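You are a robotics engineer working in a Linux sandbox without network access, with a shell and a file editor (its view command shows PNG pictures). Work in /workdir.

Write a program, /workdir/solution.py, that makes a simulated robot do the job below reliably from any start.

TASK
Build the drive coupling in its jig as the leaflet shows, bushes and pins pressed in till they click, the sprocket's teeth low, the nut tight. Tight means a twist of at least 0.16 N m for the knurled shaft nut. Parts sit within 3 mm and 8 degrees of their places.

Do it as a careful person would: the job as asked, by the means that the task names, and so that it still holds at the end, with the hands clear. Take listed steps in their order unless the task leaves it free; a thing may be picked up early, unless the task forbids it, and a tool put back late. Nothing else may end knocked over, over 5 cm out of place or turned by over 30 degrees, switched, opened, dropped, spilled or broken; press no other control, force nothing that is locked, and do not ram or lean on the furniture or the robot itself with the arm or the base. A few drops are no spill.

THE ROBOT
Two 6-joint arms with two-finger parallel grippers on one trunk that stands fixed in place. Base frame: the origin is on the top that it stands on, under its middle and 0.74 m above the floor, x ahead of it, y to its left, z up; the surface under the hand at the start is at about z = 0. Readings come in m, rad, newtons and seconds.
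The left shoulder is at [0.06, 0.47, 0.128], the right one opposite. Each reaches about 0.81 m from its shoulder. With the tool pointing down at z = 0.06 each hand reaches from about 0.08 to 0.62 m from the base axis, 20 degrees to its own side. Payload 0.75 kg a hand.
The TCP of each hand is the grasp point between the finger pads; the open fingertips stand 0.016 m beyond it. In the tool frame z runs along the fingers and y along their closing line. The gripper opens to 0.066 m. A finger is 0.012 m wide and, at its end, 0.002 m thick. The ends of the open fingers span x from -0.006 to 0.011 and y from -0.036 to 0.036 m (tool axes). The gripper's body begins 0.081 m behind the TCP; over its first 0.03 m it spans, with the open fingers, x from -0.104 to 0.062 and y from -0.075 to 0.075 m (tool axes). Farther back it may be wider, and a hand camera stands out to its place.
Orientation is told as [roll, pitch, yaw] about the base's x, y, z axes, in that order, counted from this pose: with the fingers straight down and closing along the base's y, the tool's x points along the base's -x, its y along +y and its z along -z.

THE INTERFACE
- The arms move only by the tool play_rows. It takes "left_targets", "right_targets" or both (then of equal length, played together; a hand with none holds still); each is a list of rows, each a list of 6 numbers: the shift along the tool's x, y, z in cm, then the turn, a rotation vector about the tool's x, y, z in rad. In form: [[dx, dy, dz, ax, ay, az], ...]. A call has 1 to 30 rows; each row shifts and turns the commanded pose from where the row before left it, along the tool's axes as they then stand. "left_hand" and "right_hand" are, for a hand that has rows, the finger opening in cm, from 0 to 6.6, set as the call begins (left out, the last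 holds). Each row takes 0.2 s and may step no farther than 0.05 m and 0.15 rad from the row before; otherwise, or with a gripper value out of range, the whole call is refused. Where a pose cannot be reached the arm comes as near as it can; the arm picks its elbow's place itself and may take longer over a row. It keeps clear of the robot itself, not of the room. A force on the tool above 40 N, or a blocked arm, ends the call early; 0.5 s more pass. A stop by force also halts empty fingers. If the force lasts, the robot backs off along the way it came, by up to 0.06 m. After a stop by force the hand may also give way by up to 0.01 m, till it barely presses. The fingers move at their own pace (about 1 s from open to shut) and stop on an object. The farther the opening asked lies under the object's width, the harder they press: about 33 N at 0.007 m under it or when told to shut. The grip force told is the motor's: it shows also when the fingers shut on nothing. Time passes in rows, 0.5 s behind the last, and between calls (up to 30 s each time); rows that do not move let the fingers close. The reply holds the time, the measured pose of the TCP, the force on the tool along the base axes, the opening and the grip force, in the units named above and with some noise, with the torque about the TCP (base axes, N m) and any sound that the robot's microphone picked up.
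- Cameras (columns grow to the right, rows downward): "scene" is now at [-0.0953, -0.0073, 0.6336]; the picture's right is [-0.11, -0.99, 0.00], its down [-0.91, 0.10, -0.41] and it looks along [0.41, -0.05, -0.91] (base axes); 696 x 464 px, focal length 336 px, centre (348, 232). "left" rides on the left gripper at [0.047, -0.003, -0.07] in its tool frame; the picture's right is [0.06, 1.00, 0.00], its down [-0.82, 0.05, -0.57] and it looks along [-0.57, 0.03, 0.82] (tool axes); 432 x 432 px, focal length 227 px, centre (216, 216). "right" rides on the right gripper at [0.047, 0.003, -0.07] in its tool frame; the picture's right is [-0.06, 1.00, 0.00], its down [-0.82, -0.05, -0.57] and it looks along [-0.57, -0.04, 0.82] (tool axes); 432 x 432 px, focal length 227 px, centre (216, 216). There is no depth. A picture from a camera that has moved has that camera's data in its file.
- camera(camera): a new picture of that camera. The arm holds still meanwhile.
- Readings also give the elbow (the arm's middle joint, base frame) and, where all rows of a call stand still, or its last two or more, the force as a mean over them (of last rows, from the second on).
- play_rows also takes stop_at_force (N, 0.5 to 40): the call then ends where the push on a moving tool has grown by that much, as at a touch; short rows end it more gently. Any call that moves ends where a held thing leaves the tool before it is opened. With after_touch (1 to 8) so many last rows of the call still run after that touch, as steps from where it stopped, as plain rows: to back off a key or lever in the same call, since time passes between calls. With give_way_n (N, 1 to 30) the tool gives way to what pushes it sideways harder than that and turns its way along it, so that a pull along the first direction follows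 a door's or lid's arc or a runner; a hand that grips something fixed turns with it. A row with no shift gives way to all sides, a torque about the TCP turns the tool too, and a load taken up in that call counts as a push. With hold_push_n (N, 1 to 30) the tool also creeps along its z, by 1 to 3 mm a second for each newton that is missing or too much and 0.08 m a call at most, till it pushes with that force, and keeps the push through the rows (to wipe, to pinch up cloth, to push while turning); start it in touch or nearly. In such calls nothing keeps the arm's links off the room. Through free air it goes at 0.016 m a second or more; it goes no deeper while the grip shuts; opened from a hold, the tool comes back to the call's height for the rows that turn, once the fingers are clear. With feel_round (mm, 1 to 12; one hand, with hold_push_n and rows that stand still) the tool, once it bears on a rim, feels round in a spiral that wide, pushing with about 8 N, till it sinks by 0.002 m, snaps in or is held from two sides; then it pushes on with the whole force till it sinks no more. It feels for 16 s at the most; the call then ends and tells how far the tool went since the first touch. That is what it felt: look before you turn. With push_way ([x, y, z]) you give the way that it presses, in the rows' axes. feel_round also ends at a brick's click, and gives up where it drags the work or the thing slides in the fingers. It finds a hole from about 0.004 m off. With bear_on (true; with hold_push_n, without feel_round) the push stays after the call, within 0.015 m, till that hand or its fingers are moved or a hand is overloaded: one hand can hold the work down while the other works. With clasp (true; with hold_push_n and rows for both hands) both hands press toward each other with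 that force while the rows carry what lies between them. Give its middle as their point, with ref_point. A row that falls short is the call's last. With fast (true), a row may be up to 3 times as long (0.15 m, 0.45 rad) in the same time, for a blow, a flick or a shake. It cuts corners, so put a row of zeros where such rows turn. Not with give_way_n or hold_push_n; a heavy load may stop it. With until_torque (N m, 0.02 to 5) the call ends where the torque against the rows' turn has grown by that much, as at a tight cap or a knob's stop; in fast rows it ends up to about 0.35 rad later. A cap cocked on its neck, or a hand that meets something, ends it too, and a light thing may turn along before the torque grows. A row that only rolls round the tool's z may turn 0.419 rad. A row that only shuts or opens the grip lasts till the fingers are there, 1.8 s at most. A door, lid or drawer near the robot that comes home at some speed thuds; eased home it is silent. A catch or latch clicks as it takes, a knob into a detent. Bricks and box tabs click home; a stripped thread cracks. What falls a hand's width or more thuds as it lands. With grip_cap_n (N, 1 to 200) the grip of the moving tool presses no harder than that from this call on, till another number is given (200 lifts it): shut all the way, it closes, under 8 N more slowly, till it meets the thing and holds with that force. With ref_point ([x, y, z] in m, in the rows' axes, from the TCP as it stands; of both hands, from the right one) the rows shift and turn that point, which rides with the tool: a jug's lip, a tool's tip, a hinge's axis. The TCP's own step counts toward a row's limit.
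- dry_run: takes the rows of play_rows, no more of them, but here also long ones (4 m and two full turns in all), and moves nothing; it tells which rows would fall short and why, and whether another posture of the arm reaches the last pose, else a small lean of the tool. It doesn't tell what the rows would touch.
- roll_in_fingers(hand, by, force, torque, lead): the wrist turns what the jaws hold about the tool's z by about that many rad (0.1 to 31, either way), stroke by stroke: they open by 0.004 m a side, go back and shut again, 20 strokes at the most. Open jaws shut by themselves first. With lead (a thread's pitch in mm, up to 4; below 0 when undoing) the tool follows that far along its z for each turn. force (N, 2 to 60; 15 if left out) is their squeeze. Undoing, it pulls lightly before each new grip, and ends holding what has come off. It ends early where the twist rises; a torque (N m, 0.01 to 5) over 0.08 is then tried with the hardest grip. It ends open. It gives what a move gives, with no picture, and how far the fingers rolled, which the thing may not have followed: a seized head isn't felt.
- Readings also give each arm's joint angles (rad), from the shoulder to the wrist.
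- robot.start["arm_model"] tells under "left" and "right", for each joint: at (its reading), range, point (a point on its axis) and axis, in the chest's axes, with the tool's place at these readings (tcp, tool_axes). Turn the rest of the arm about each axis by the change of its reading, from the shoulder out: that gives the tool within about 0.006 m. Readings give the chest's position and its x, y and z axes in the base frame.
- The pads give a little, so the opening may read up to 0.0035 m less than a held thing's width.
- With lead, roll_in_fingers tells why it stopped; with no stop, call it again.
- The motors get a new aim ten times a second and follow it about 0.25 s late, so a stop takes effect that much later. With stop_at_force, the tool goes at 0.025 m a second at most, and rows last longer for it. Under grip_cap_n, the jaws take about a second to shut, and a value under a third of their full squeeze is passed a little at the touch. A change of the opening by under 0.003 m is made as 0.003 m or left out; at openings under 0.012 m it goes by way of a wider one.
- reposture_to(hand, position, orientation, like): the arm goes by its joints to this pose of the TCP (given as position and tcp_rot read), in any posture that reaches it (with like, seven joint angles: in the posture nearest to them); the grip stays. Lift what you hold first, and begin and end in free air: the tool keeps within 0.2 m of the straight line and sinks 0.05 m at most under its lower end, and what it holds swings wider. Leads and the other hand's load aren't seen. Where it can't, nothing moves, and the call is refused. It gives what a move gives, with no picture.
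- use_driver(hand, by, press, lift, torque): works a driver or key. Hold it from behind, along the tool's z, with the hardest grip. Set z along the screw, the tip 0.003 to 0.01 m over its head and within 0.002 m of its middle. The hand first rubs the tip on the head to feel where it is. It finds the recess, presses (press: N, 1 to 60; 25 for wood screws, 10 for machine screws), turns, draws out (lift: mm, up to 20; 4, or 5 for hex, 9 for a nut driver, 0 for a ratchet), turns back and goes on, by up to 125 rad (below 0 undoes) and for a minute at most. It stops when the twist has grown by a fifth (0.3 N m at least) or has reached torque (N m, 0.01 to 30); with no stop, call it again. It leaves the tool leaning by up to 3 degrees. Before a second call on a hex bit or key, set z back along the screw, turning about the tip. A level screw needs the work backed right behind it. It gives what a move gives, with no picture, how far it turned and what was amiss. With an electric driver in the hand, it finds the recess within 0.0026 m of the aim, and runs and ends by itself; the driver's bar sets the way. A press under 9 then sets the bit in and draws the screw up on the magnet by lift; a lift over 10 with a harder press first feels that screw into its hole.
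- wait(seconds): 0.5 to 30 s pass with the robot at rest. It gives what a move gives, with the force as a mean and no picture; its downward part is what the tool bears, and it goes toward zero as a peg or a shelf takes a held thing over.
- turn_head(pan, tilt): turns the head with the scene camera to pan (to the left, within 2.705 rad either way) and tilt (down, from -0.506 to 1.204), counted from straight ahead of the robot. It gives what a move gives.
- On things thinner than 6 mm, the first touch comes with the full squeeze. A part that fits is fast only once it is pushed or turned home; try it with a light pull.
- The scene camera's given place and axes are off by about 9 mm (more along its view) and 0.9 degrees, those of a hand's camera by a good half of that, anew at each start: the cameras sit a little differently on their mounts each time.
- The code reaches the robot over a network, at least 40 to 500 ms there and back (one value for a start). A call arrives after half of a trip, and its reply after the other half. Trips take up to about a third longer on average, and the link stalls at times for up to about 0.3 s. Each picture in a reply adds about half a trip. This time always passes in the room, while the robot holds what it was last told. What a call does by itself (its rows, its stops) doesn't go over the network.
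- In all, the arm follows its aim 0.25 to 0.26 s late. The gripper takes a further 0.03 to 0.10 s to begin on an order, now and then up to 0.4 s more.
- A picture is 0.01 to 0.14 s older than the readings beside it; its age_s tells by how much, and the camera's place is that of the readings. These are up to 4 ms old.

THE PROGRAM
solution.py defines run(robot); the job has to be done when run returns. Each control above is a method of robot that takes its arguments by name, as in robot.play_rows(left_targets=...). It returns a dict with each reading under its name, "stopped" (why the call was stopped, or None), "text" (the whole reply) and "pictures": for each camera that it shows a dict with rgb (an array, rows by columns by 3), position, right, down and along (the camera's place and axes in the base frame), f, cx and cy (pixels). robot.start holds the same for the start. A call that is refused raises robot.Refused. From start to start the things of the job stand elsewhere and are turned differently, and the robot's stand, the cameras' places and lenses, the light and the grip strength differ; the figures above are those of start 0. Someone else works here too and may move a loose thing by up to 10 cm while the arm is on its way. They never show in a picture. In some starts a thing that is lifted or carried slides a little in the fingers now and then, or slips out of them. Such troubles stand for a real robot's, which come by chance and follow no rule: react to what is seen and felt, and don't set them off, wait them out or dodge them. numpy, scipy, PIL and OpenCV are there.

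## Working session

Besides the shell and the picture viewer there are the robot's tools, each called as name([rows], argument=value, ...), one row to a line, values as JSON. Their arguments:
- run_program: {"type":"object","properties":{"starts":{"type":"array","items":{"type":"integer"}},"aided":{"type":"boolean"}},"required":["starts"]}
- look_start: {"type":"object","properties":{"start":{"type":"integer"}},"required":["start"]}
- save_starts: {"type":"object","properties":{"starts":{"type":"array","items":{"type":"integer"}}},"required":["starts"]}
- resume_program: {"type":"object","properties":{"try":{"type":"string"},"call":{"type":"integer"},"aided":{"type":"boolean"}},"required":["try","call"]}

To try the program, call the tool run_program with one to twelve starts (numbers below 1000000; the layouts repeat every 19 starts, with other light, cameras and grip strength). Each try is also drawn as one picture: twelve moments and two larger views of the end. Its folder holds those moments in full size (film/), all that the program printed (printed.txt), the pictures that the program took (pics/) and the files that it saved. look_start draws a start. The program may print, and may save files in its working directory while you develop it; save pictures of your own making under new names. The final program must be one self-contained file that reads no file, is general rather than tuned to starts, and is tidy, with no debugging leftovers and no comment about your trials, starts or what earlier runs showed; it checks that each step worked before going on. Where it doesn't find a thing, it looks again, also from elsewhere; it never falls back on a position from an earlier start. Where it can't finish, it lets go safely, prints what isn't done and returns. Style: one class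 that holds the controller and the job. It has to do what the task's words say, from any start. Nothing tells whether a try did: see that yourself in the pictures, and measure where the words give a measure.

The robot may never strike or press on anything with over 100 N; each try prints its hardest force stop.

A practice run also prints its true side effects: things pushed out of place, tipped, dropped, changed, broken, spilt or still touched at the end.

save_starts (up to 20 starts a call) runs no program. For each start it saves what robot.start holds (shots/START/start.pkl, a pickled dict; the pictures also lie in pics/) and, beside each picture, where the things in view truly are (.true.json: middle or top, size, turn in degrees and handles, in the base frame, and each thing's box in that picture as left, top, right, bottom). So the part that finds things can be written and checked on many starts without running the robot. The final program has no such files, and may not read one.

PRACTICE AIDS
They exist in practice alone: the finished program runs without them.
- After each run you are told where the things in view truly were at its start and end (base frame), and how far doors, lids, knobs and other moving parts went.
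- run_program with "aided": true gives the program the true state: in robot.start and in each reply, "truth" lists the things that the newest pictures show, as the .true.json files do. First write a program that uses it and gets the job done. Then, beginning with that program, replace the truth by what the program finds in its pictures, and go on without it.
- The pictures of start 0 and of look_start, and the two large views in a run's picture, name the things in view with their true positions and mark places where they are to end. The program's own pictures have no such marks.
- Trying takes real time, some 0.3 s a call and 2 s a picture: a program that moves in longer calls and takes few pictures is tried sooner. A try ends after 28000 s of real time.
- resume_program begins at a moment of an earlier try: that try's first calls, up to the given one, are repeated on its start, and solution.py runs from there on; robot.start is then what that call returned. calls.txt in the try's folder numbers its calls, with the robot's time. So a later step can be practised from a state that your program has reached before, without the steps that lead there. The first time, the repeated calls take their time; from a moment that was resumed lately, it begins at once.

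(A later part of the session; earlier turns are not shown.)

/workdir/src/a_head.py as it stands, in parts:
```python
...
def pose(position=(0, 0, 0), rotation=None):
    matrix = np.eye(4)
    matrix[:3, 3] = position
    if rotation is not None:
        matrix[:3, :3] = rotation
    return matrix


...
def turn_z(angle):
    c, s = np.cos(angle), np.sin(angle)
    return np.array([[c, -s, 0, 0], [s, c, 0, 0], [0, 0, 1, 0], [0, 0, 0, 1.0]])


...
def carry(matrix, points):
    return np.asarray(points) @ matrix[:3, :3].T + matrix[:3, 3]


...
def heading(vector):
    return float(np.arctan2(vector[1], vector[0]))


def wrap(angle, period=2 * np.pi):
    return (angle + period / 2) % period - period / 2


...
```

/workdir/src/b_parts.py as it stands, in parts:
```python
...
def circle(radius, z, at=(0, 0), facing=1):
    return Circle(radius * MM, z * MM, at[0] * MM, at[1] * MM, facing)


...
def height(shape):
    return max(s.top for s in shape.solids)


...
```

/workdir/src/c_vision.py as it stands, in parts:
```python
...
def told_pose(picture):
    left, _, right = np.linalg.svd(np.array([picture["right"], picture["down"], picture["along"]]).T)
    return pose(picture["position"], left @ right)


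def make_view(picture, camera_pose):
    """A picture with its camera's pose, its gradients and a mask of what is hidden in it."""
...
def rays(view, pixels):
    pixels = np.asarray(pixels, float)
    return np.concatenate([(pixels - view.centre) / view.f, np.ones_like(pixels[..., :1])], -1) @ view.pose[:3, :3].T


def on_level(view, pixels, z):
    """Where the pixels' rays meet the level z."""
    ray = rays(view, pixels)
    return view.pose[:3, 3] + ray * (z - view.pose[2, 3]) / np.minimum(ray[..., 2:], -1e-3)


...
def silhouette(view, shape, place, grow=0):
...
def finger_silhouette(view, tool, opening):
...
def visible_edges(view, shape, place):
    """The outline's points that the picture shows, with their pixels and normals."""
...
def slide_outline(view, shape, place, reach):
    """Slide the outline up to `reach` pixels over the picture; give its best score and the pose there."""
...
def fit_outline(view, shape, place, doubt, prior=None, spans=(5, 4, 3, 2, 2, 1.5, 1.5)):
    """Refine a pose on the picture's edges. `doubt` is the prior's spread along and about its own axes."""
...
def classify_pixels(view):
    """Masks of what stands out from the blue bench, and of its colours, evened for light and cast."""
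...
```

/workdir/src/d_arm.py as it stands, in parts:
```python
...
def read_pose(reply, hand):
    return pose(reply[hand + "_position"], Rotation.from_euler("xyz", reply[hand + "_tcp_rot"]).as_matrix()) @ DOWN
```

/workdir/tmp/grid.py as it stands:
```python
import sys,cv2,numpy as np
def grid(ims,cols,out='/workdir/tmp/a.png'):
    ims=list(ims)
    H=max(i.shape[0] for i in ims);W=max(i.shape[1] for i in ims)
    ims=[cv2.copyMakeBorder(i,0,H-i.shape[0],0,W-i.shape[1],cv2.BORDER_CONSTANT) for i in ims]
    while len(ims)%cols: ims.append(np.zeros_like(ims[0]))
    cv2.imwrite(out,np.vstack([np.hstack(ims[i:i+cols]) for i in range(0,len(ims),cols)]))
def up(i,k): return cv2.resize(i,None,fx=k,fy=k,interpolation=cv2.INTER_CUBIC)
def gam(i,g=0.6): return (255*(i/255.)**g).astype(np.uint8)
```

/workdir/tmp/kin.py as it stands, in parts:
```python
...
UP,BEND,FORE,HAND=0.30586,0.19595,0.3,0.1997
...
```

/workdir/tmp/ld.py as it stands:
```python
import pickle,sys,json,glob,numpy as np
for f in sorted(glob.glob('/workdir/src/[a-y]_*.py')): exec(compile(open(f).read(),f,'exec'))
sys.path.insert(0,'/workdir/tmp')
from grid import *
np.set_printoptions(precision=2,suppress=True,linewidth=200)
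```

```bash
cd /workdir; python3 - <<'EOF'
import json,numpy as np,glob
for n in range(19):
    T={}
    for c in ('scene','left','right'):
        for t in json.load(open(f'shots/{n}/pics/000_{c}.true.json'))['things']: T[t['name'],tuple(t['centre'])]=t
    h=[k[1] for k in T if k[0].startswith('lower')]
    far=max(min(np.hypot(k[1][0]-.06,k[1][1]-s*.47) for s in(1,-1)) for k in T if k[0].split()[-1] in 'ring hub bearing collar sprocket bush pin nut'.split())
    print(n,h and h[0][:2],h and [round(float(np.hypot(h[0][0]-.06,h[0][1]-s*.47)),3) for s in(1,-1)],round(far,3),end=' | ')
EOF
cat > src/e_find.py <<'EOF'
# ---------------------------------------------------------------- finding parts

# Ranges of light, warmth and ruddiness that tell the parts' materials apart.
LOOKS = {
    "upper hub": ((0.9, 9), (-0.1, 0.09), (-1, 0.05)),
    "ring": ((0.55, 1.8), (0.15, 1), (0.07, 1)),
    "bush": ((0, 0.75), (-0.15, 0.1), (-1, 0.07)),
    "pin": ((0.85, 9), (-0.1, 0.07), (-1, 0.05)),
    "bearing": ((0.8, 2.5), (-0.04, 0.25), (0.06, 1)),
    "collar": ((0.55, 1.8), (0.08, 1), (0, 0.24)),
    "sprocket": ((0, 0.9), (-0.15, 0.1), (-1, 0.07)),
    "nut": ((0.85, 9), (-0.1, 0.07), (-1, 0.05)),
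}


def blobs(view, mask):
    """The mask's patches with their holes filled: each a crop of the view, its slices, its pixels and its area."""
    contours = cv2.findContours(mask.astype(np.uint8), cv2.RETR_EXTERNAL, cv2.CHAIN_APPROX_NONE)[0]
    for contour in contours:
        x, y, wide, tall = cv2.boundingRect(contour)
        pad = max(wide, tall) // 2
        x0, y0 = max(x - pad, 0), max(y - pad, 0)
        window = np.s_[y0:y + tall + pad, x0:x + wide + pad]
        crop = SimpleNamespace(pose=view.pose, f=view.f, centre=view.centre - (x0, y0), hidden=view.hidden[window])
        filled = cv2.drawContours(np.zeros(crop.hidden.shape, np.uint8), [contour - (x0, y0)], 0, 1, -1) > 0
        ray = rays(view, (x + wide / 2, y + tall / 2))
        area = filled.sum() * (view.pose[2, 3] / ray[2] / view.f) ** 2 / np.linalg.norm(ray)
        if filled.sum() > 25:
            yield crop, window, filled, area


def middle_of(mask):
    return np.argwhere(mask).mean(0)[::-1]


def match_silhouette(crop, filled, shape, rest):
    """Lay a resting shape over a patch; give their overlap and its pose."""
    level = carry(rest, (0, 0, height(shape) / 2))[2]
    spot = on_level(crop, middle_of(filled), level) * (1, 1, 0)
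    headings = [0.0]
    if abs(rest[2, 2]) < 0.9:
        spread = np.cov(on_level(crop, np.argwhere(filled)[:, ::-1], level)[:, :2].T)
        headings = heading(np.linalg.eigh(spread)[1][:, 1]) + np.add.outer((0, np.pi), (-0.2, 0, 0.2)).ravel()
    matches = []
    for yaw in headings:
        place = pose(spot) @ turn_z(yaw) @ rest
        for _ in range(3):
            drawn, drawn_place = silhouette(crop, shape, place) & ~crop.hidden, place
            if drawn.any():
                place = pose(spot + level * UP - on_level(crop, middle_of(drawn), level)) @ place
        matches.append(((drawn & filled).sum() / (drawn | filled).sum(), drawn_place))
    return max(matches, key=lambda match: match[0])


def find_parts(view, pixels):
    """The loose parts that a picture shows on the bench."""
    found = []
    closed = cv2.morphologyEx(pixels.thing.astype(np.uint8), cv2.MORPH_CLOSE, np.ones((3, 3), np.uint8))
    for crop, window, filled, area in blobs(view, closed):
        if not 150e-6 < area < 0.013:
            continue
        own = filled & pixels.thing[window]
        looks = [np.percentile(image[window][own], share)
                 for image, share in ((pixels.light, 60), (pixels.warmth, 60), (pixels.ruddy, 90))]
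        guesses = [(*match_silhouette(crop, filled, SHAPES[kind], rest), kind, stance)
                   for kind in LOOSE if all(low < look < high for look, (low, high) in zip(looks, LOOKS[kind]))
                   for stance, rest in STANCES[kind].items()]
        overlap, place, kind, stance = max(guesses, key=lambda guess: guess[0], default=(0, None, None, None))
        if overlap > 0.62:
            found.append(SimpleNamespace(kind=kind, stance=stance, pose=place, overlap=overlap))
    return found


def find_hub(view, pixels):
    """The lower hub: the bright disc whose edges fit it best."""
    shape, fits = SHAPES["lower hub"], []
    bright = (pixels.thing & (pixels.light > 1.1) & (abs(pixels.warmth) < 0.12)).astype(np.uint8)
    for _, window, filled, area in blobs(view, cv2.morphologyEx(bright, cv2.MORPH_OPEN, np.ones((5, 5), np.uint8))):
        if 0.004 < area < 0.02:
            spot = on_level(view, middle_of(filled) + (window[1].start, window[0].start), HUB_FACE)
            tries = [slide_outline(view, shape, pose(spot) @ turn_z(yaw), 9) for yaw in np.arange(-45, 45, 10) * DEG]
            fits.append(fit_outline(view, shape, max(tries, key=lambda t: t[0])[1],
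                                    (0.01, 0.01, 0.003, 0.01, 0.01, 0.2), spans=(3, 2, 2, 1.5)))
    return max(fits, key=lambda fit: fit.quality, default=None)
EOF
cat > tmp/u2.py <<'EOF'
exec(open('/workdir/tmp/ld.py').read())
import time,collections
def kd(nm):
    return {'lower coupling hub':'lower hub','upper coupling hub':'upper hub'}.get(nm,nm.split()[-1])
S=collections.defaultdict(list);t0=time.time();ims=[]
for n in range(38):
  d=pickle.load(open(f'shots/{n}/start.pkl','rb'));T={}
  for c in ('scene','left','right'):
    for t in json.load(open(f'shots/{n}/pics/000_{c}.true.json'))['things']: T[kd(t['name']),tuple(t['centre'])]=t
  hub=None
  for c in ('scene','left','right'):
    p=d['pictures'][c];v=make_view(p,told_pose(p))
    if c!='scene':
        v.hidden=cv2.dilate(finger_silhouette(v,read_pose(d,c),.066).astype(np.uint8),np.ones((25,25)))>0
    k=classify_pixels(v)
    f=find_hub(v,k)
    if c=='scene':
        h=[kk[1] for kk in T if kk[0]=='lower hub']
        e=f and h and np.hypot(*(f.pose[:2,3]-h[0][:2]))
        S['hubq'].append(f.quality if f else 0)
        if not f or f.quality<.6 or (e and e>.03): print(n,'HUB',f and f.quality,e)
    if f and f.quality>.55:
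        v.hidden|=silhouette(v,JIG,f.pose,1);k=classify_pixels(v)
    F=find_parts(v,k);seen=set()
    for g in F:
        ctr=carry(g.pose,(0,0,height(SHAPES[g.kind])/2))
        kk=min(T,key=lambda kk:np.hypot(*(ctr[:2]-kk[1][:2]))+.01*(kk[0]!=g.kind));e=np.hypot(*(ctr[:2]-kk[1][:2]))
        if kk[0]!=g.kind or e>.04: print(n,c,'wrong',g.kind,'is',kk[0],round(e,3),round(g.overlap,2),ctr)
        else:
            seen.add(kk);S[g.kind,c=='scene'].append(g.overlap)
            if g.kind=='pin': S['yaw',c=='scene'].append(abs(wrap(heading(g.pose[:3,2])-T[kk]['yaw']*DEG))/DEG)
    if c=='scene':
        miss=[(kk[0],kk[1][:2]) for kk in T if kk[0] in LOOSE and kk not in seen]
        if miss and n<19: print(n,'miss',miss)
for k in S: print(k,len(S[k]),np.percentile(S[k],[0,5,50,95,100]))
print(time.time()-t0)
EOF
python3 tmp/u2.py
```

```text
0 (0.31, 0.0) [0.532, 0.532] 0.581 | 1 (0.21, 0.0) [0.493, 0.493] 0.541 | 2 (0.21, 0.1) [0.399, 0.589] 0.499 | 3 (0.36, -0.05) [0.6, 0.516] 0.603 | 4 (0.36, 0.05) [0.516, 0.6] 0.598 | 5 (0.31, 0.0) [0.532, 0.532] 0.595 | 6 [] [] 0.5 | 7 (0.36, 0.05) [0.516, 0.6] 0.603 | 8 (0.26, 0.05) [0.465, 0.557] 0.571 | 9 (0.36, 0.05) [0.516, 0.6] 0.621 | 10 (0.36, 0.05) [0.516, 0.6] 0.595 | 11 [] [] 0.525 | 12 (0.31, 0.1) [0.447, 0.622] 0.583 | 13 (0.26, 0.05) [0.465, 0.557] 0.523 | 14 (0.31, 0.0) [0.532, 0.532] 0.562 | 15 (0.31, 0.0) [0.532, 0.532] 0.566 | 16 (0.21, 0.05) [0.446, 0.541] 0.526 | 17 (0.31, 0.1) [0.447, 0.622] 0.577 | 18 (0.36, 0.05) [0.516, 0.6] 0.616 | 0 miss [('pin', (0.249, -0.271))]
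0 right wrong pin is lower hub 0.047 0.7 [0.36 0.01 0.01]
1 scene wrong pin is pin 0.067 0.68 [ 0.02 -0.04  0.01]
1 miss [('bush', (0.109, 0.35)), ('bush', (0.071, 0.223)), ('pin', (0.013, -0.107)), ('bush', (0.199, 0.12)), ('pin', (0.371, 0.038)), ('bush', (0.315, 0.162))]
1 left wrong ring is collar 0.107 0.62 [ 0.3  -0.15  0.  ]
1 right wrong nut is collar 0.023 0.97 [ 0.21 -0.24  0.01]
2 scene wrong pin is pin 0.178 0.69 [-0.   -0.04  0.01]
2 miss [('bush', (0.079, 0.213)), ('pin', (0.161, -0.118)), ('bush', (0.099, 0.344)), ('bush', (0.139, 0.203)), ('bush', (0.049, 0.281))]
3 miss [('bush', (0.212, -0.039)), ('bush', (0.448, 0.008)), ('pin', (0.509, -0.305)), ('bush', (0.216, 0.255)), ('bush', (0.437, 0.207)), ('pin', (0.556, -0.381))]
3 left wrong ring is nut 0.091 0.93 [ 0.45 -0.18  0.  ]
4 scene wrong pin is bush 0.244 0.63 [ 0.   -0.05  0.01]
4 miss [('bush', (0.248, 0.204)), ('pin', (0.375, -0.327)), ('bush', (0.546, 0.357)), ('bush', (0.225, 0.048)), ('pin', (0.599, -0.21)), ('bush', (0.258, 0.419)), ('pin', (0.364, -0.222))]
5 scene wrong pin is pin 0.212 0.7 [ 0.02 -0.05  0.01]
5 miss [('bush', (0.217, 0.028)), ('pin', (0.205, -0.147)), ('bush', (0.23, 0.137)), ('pin', (0.237, -0.305)), ('bush', (0.176, 0.356)), ('bush', (0.119, 0.326)), ('pin', (0.274, -0.246))]
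5 left wrong ring is collar 0.045 0.79 [ 0.39 -0.15  0.  ]
6 scene wrong pin is pin 0.108 0.66 [ 0.01 -0.06  0.01]
6 miss [('bush', (0.081, 0.25)), ('pin', (0.129, -0.251)), ('bush', (0.051, -0.149)), ('pin', (-0.096, -0.092)), ('bush', (0.191, 0.115))]
6 right wrong collar is defenders 0.055 0.64 [ 0.51 -0.56  0.01]
6 right wrong pin is pin 0.132 0.69 [ 0.41 -0.14  0.01]
7 scene wrong pin is pin 0.21 0.64 [ 0.01 -0.04  0.01]
7 miss [('collar', (0.512, -0.115)), ('pin', (0.278, -0.243)), ('bush', (0.273, 0.168)), ('bush', (0.451, 0.166))]
8 scene wrong pin is bearing 0.127 0.68 [ 0.   -0.05  0.01]
8 miss [('bush', (0.184, 0.169)), ('pin', (0.412, -0.236)), ('bush', (0.394, 0.231)), ('pin', (0.22, -0.264)), ('bush', (0.431, 0.348)), ('nut', (0.564, -0.202))]
8 right wrong upper hub is lower hub 0.025 0.82 [0.26 0.08 0.04]
9 scene wrong pin is ring 0.183 0.68 [ 0.01 -0.05  0.01]
9 miss [('collar', (0.45, 0.062)), ('bush', (0.526, 0.352)), ('bush', (0.302, 0.227)), ('bush', (0.262, 0.135)), ('bush', (0.256, 0.319))]
9 left wrong upper hub is lower hub 0.048 0.88 [0.36 0.   0.04]
10 miss [('collar', (0.533, -0.312)), ('bush', (0.208, 0.161)), ('pin', (0.37, -0.358)), ('bush', (0.398, 0.242)), ('pin', (0.256, -0.259)), ('pin', (0.447, 0.044)), ('bush', (0.386, 0.168)), ('pin', (0.244, -0.095))]
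10 right wrong bush is collar 0.181 0.74 [ 0.7  -0.39  0.01]
11 miss [('bush', (0.342, 0.367)), ('bush', (0.291, 0.102))]
11 right wrong pin is bush 0.14 0.8 [0.43 0.13 0.01]
11 right wrong upper hub is bush 0.102 0.68 [0.23 0.02 0.04]
11 right wrong sprocket is nut 0.087 0.7 [ 0.25 -0.06  0.01]
12 scene wrong pin is pin 0.152 0.71 [-0.01 -0.06  0.01]
12 miss [('bush', (0.404, 0.131)), ('bush', (0.12, 0.083)), ('bush', (0.215, 0.112)), ('bush', (0.27, 0.291))]
12 right wrong upper hub is lower hub 0.009 0.88 [0.31 0.11 0.04]
13 scene wrong pin is bearing 0.168 0.65 [ 0.   -0.05  0.01]
13 miss [('bush', (0.179, 0.394)), ('pin', (0.27, -0.077)), ('bush', (0.211, 0.217)), ('bush', (0.158, 0.249)), ('bush', (0.028, 0.148))]
13 left wrong collar is pin 0.079 0.68 [ 0.34 -0.11  0.01]
13 right wrong upper hub is lower hub 0.012 0.91 [0.27 0.06 0.04]
14 scene wrong pin is sprocket 0.21 0.64 [-0.02 -0.04  0.01]
14 miss [('collar', (0.447, -0.142)), ('bush', (0.268, 0.108)), ('bush', (0.322, 0.108)), ('bush', (0.4, 0.11)), ('pin', (0.447, -0.092)), ('bush', (0.258, 0.157))]
14 left wrong ring is upper hub 0.254 0.87 [0.46 0.47 0.  ]
14 left wrong ring is collar 0.049 0.77 [ 0.4  -0.15  0.  ]
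15 scene wrong pin is pin 0.185 0.62 [ 0.01 -0.05  0.01]
15 scene wrong sprocket is upper hub 0.373 0.77 [0.03 0.66 0.01]
15 miss [('bush', (0.347, 0.117)), ('bush', (0.417, -0.031)), ('bush', (0.296, 0.24))]
16 scene wrong pin is bearing 0.065 0.73 [ 0.02 -0.05  0.01]
16 miss [('bush', (0.365, 0.163))]
16 left wrong upper hub is pin 0.08 0.66 [0.43 0.03 0.04]
17 scene wrong pin is sprocket 0.085 0.64 [-0.   -0.04  0.01]
17 miss [('bush', (0.197, 0.175)), ('bush', (0.383, 0.3)), ('bush', (0.167, 0.254)), ('bush', (0.231, 0.442)), ('pin', (0.553, -0.17))]
17 right wrong pin is pin 0.04 0.78 [ 0.59 -0.18  0.01]
17 right wrong upper hub is lower hub 0.044 0.67 [0.35 0.09 0.04]
18 miss [('bush', (0.093, 0.163)), ('bush', (0.318, 0.305)), ('bush', (0.425, 0.165)), ('bush', (0.255, 0.361)), ('pin', (0.085, -0.113))]
18 right wrong upper hub is lower hub 0.02 0.64 [0.36 0.07 0.04]
19 right wrong sprocket is nut 0.239 0.65 [ 0.44 -0.64  0.01]
20 scene wrong pin is pin 0.06 0.65 [ 0.01 -0.05  0.01]
20 left wrong ring is collar 0.112 0.63 [ 0.3  -0.14  0.  ]
20 right wrong pin is pin 0.041 0.67 [ 0.38 -0.    0.01]
20 right wrong upper hub is lower hub 0.02 0.71 [ 0.23 -0.01  0.04]
20 right wrong nut is collar 0.02 0.88 [ 0.21 -0.23  0.01]
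21 scene wrong pin is pin 0.177 0.64 [ 0.   -0.04  0.01]
21 right wrong bush is collar 0.301 0.64 [ 0.42 -0.56  0.01]
22 right wrong pin is upper hub 0.038 0.73 [0.33 0.11 0.01]
22 right wrong bush is sprocket 0.12 0.69 [ 0.17 -0.44  0.01]
23 scene wrong pin is bush 0.249 0.67 [-0.01 -0.03  0.01]
23 right wrong upper hub is pin 0.145 0.62 [ 0.67 -0.08  0.04]
24 scene wrong pin is pin 0.233 0.65 [-0.   -0.04  0.01]
24 left wrong ring is collar 0.037 0.79 [ 0.39 -0.14  0.  ]
25 scene wrong pin is upper hub 0.106 0.67 [0.03 0.04 0.01]
25 left wrong upper hub is ring 0.21 0.79 [0.4  0.16 0.04]
25 right wrong sprocket is bearing 0.102 0.67 [ 0.18 -0.06  0.01]
26 left wrong nut is upper hub 0.049 0.69 [0.54 0.31 0.01]
26 left wrong collar is bearing 0.007 0.87 [ 0.35 -0.08  0.01]
28 scene wrong pin is ring 0.182 0.69 [ 0.   -0.04  0.01]
29 left wrong upper hub is lower hub 0.006 0.65 [0.36 0.05 0.04]
30 left wrong ring is bush 0.133 0.67 [0.43 0.47 0.  ]
30 left wrong upper hub is nut 0.094 0.65 [ 0.43 -0.1   0.04]
30 left wrong sprocket is bush 0.073 0.69 [0.24 0.05 0.01]
30 left wrong pin is collar 0.102 0.63 [ 0.24 -0.02  0.01]
30 right wrong upper hub is collar 0.104 0.89 [0.24 0.   0.04]
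31 scene wrong pin is pin 0.147 0.65 [-0.   -0.05  0.01]
31 right wrong bush is collar 0.222 0.82 [ 0.7  -0.34  0.01]
31 right wrong upper hub is lower hub 0.003 0.84 [0.31 0.1  0.04]
32 left wrong ring is bush 0.302 0.71 [0.46 0.51 0.  ]
32 left wrong upper hub is lower hub 0.013 0.68 [0.26 0.04 0.04]
32 right wrong pin is upper hub 0.06 0.76 [0.35 0.14 0.01]
32 right wrong upper hub is lower hub 0.013 0.93 [0.27 0.06 0.04]
33 scene wrong pin is nut 0.191 0.68 [0.01 0.05 0.01]
34 scene wrong pin is pin 0.207 0.68 [-0.01 -0.04  0.01]
34 left wrong ring is block 0.072 0.69 [ 0.41 -0.17  0.  ]
35 scene wrong pin is bearing 0.07 0.68 [-0.   -0.04  0.01]
35 left wrong sprocket is bush 0.097 0.69 [0.22 0.11 0.01]
35 right wrong upper hub is sprocket 0.098 0.75 [ 0.46 -0.1   0.04]
36 scene wrong pin is sprocket 0.083 0.7 [ 0.01 -0.03  0.01]
36 right wrong bush is pin 0.242 0.82 [ 0.7  -0.36  0.01]
36 right wrong collar is ring 0.021 0.81 [0.45 0.16 0.01]
36 right wrong upper hub is lower hub 0.052 0.69 [0.35 0.13 0.04]
37 right wrong collar is bearing 0.027 0.79 [ 0.56 -0.24  0.01]
hubq 38 [0.88 0.9  0.94 0.97 0.97]
('collar', True) 30 [0.84 0.87 0.93 0.96 0.96]
('bush', True) 31 [0.62 0.62 0.66 0.74 0.74]
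('bearing', True) 38 [0.83 0.84 0.9  0.95 0.96]
('sprocket', True) 38 [0.67 0.73 0.85 0.91 0.93]
('pin', True) 105 [0.63 0.63 0.72 0.83 0.89]
('yaw', True) 105 [  2.19 110.29 117.3  125.46 177.51]
('nut', True) 36 [0.66 0.69 0.8  0.88 0.92]
('upper hub', True) 37 [0.89 0.9  0.93 0.96 0.98]
('ring', True) 38 [0.85 0.89 0.93 0.97 0.98]
('ring', False) 16 [0.64 0.69 0.93 0.96 0.97]
('pin', False) 128 [0.62 0.65 0.74 0.85 0.87]
('yaw', False) 128 [  2.97 105.58 116.75 125.71 175.9 ]
('upper hub', False) 23 [0.68 0.71 0.88 0.97 0.98]
('bush', False) 76 [0.63 0.64 0.72 0.81 0.86]
('sprocket', False) 23 [0.76 0.77 0.91 0.93 0.94]
('bearing', False) 23 [0.69 0.77 0.9  0.97 0.97]
('nut', False) 29 [0.67 0.7  0.85 0.95 0.97]
('collar', False) 28 [0.64 0.73 0.91 0.95 0.97]
10.53828477859497
```

```bash
cd /workdir; cat >> tmp/ld.py <<'EOF'
def kd(nm): return {'lower coupling hub':'lower hub','upper coupling hub':'upper hub'}.get(nm,nm.split()[-1])
def draw(v,items,ctr,half=40,k=5,g=0.7):
    c=np.round(ctr).astype(int);H,W=v.hidden.shape;x0=int(np.clip(c[0]-half,0,W-2*half));y0=int(np.clip(c[1]-half,0,H-2*half))
    im=up(gam(v.rgb[y0:y0+2*half,x0:x0+2*half,::-1].astype(np.uint8),g),k).copy()
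    for (sh,P),col in zip(items,[(0,255,0),(0,0,255),(255,0,255),(0,255,255)]*4):
        for p in visible_edges(v,sh,P)[1]: cv2.circle(im,tuple(np.round((p-(x0,y0)+.5)*k-.5).astype(int).tolist()),1,col,-1)
    return im
EOF
python3 - <<'EOF'
exec(open('/workdir/tmp/ld.py').read())
ims=[]
for nm,h in (('bush',45),('bush2',45),('pin',60),('nut',45),('spr',70),('col',45),('brg',50),('up',130)):
    im=cv2.imread(f'runs/004_start0/{nm}.png');ims.append(cv2.resize(gam(im,.65),(432,432))[60:372,60:372])
grid([up(i,1.25) for i in ims],4)
EOF
```

```text
(no output)
```

View /workdir/tmp/a.png

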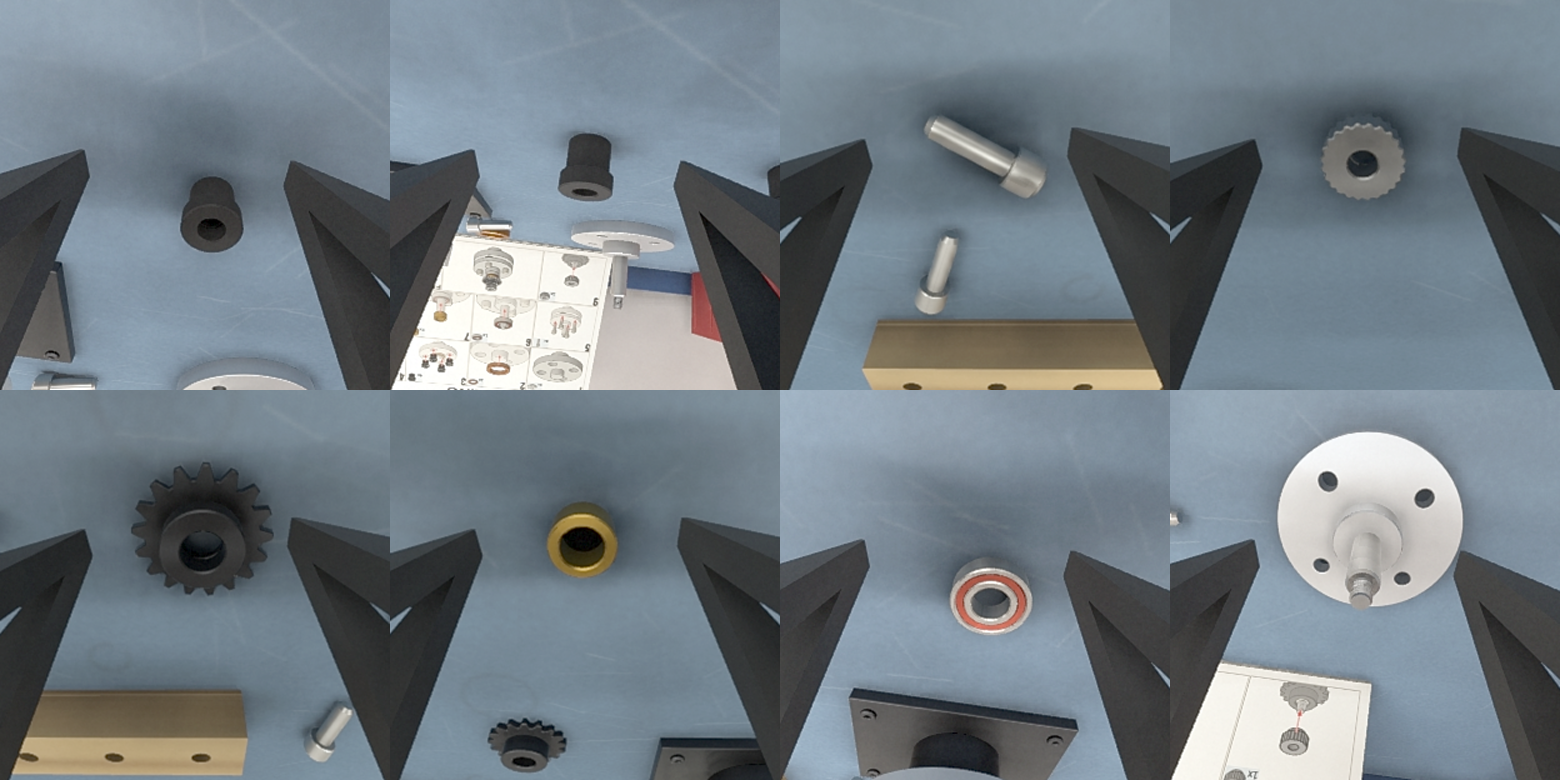

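```bash
cd /workdir; cat > tmp/u3.py <<'EOF'
exec(open('/workdir/tmp/ld.py').read())
ims=[];ms=[]
for n in (1,3,5,9):
  d=pickle.load(open(f'shots/{n}/start.pkl','rb'))
  p=d['pictures']['scene'];v=make_view(p,told_pose(p));k=classify_pixels(v);c=0
  T=json.load(open(f'shots/{n}/pics/000_scene.true.json'))['things']
  for kind in ('bush','pin'):
    t=[t for t in T if kd(t['name'])==kind and 'box' in t][0];b=t['box'];x,y=(b[0]+b[2])//2,(b[1]+b[3])//2;s=np.s_[y-16:y+16,x-16:x+16]
    f=lambda a:cv2.resize(a,None,fx=5,fy=5,interpolation=cv2.INTER_NEAREST)
    g=lambda a:np.dstack([np.clip(a,0,255).astype(np.uint8)]*3)
    ims.append(np.vstack([f(gam(p['rgb'][s][...,::-1])),f(g(k.thing[s]*255)),f(g((k.warmth[s]+.25)*800)),f(g(k.light[s]*128))]))
grid(ims,8)
EOF
python3 tmp/u3.py
```

```text
(no output)
```

View /workdir/tmp/a.png

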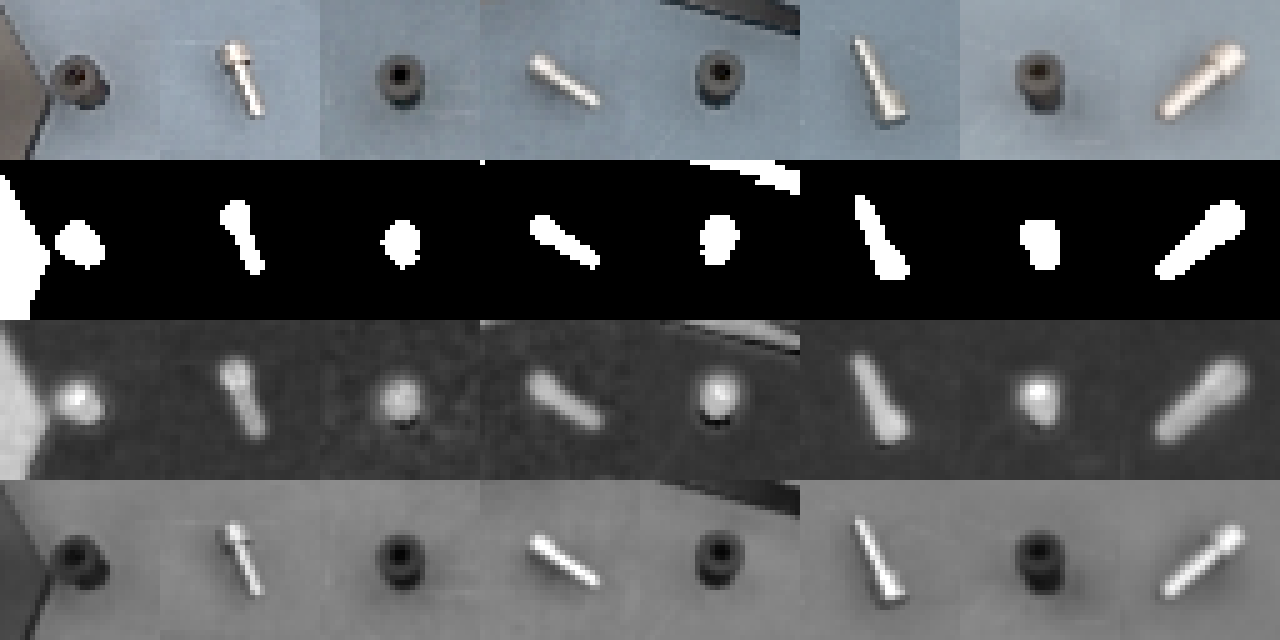

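```bash
cd /workdir; ls runs/007_start2 runs/007_start2/film; python3 - <<'EOF'
import cv2,glob,sys
sys.path.insert(0,'tmp')
from grid import *
f=sorted(glob.glob('runs/007_start2/film/*'))
ims=[cv2.imread(f[i]) for i in (0,-1)];print([i.shape for i in ims])
grid([cv2.resize(i,(720,int(720*i.shape[0]/i.shape[1]))) for i in ims],2)
EOF
```

```text
runs/007_start2:
calls.txt
film
film.png
log.pkl
out.txt
pics
printed.txt
solution.py

runs/007_start2/film:
00_0s.png
01_7s.png
02_23s.png
03_33s.png
04_46s.png
05_58s.png
06_79s.png
07_89s.png
08_100s.png
09_114s.png
10_140s.png
11_151s.png
[(400, 640, 3), (400, 640, 3)]
```

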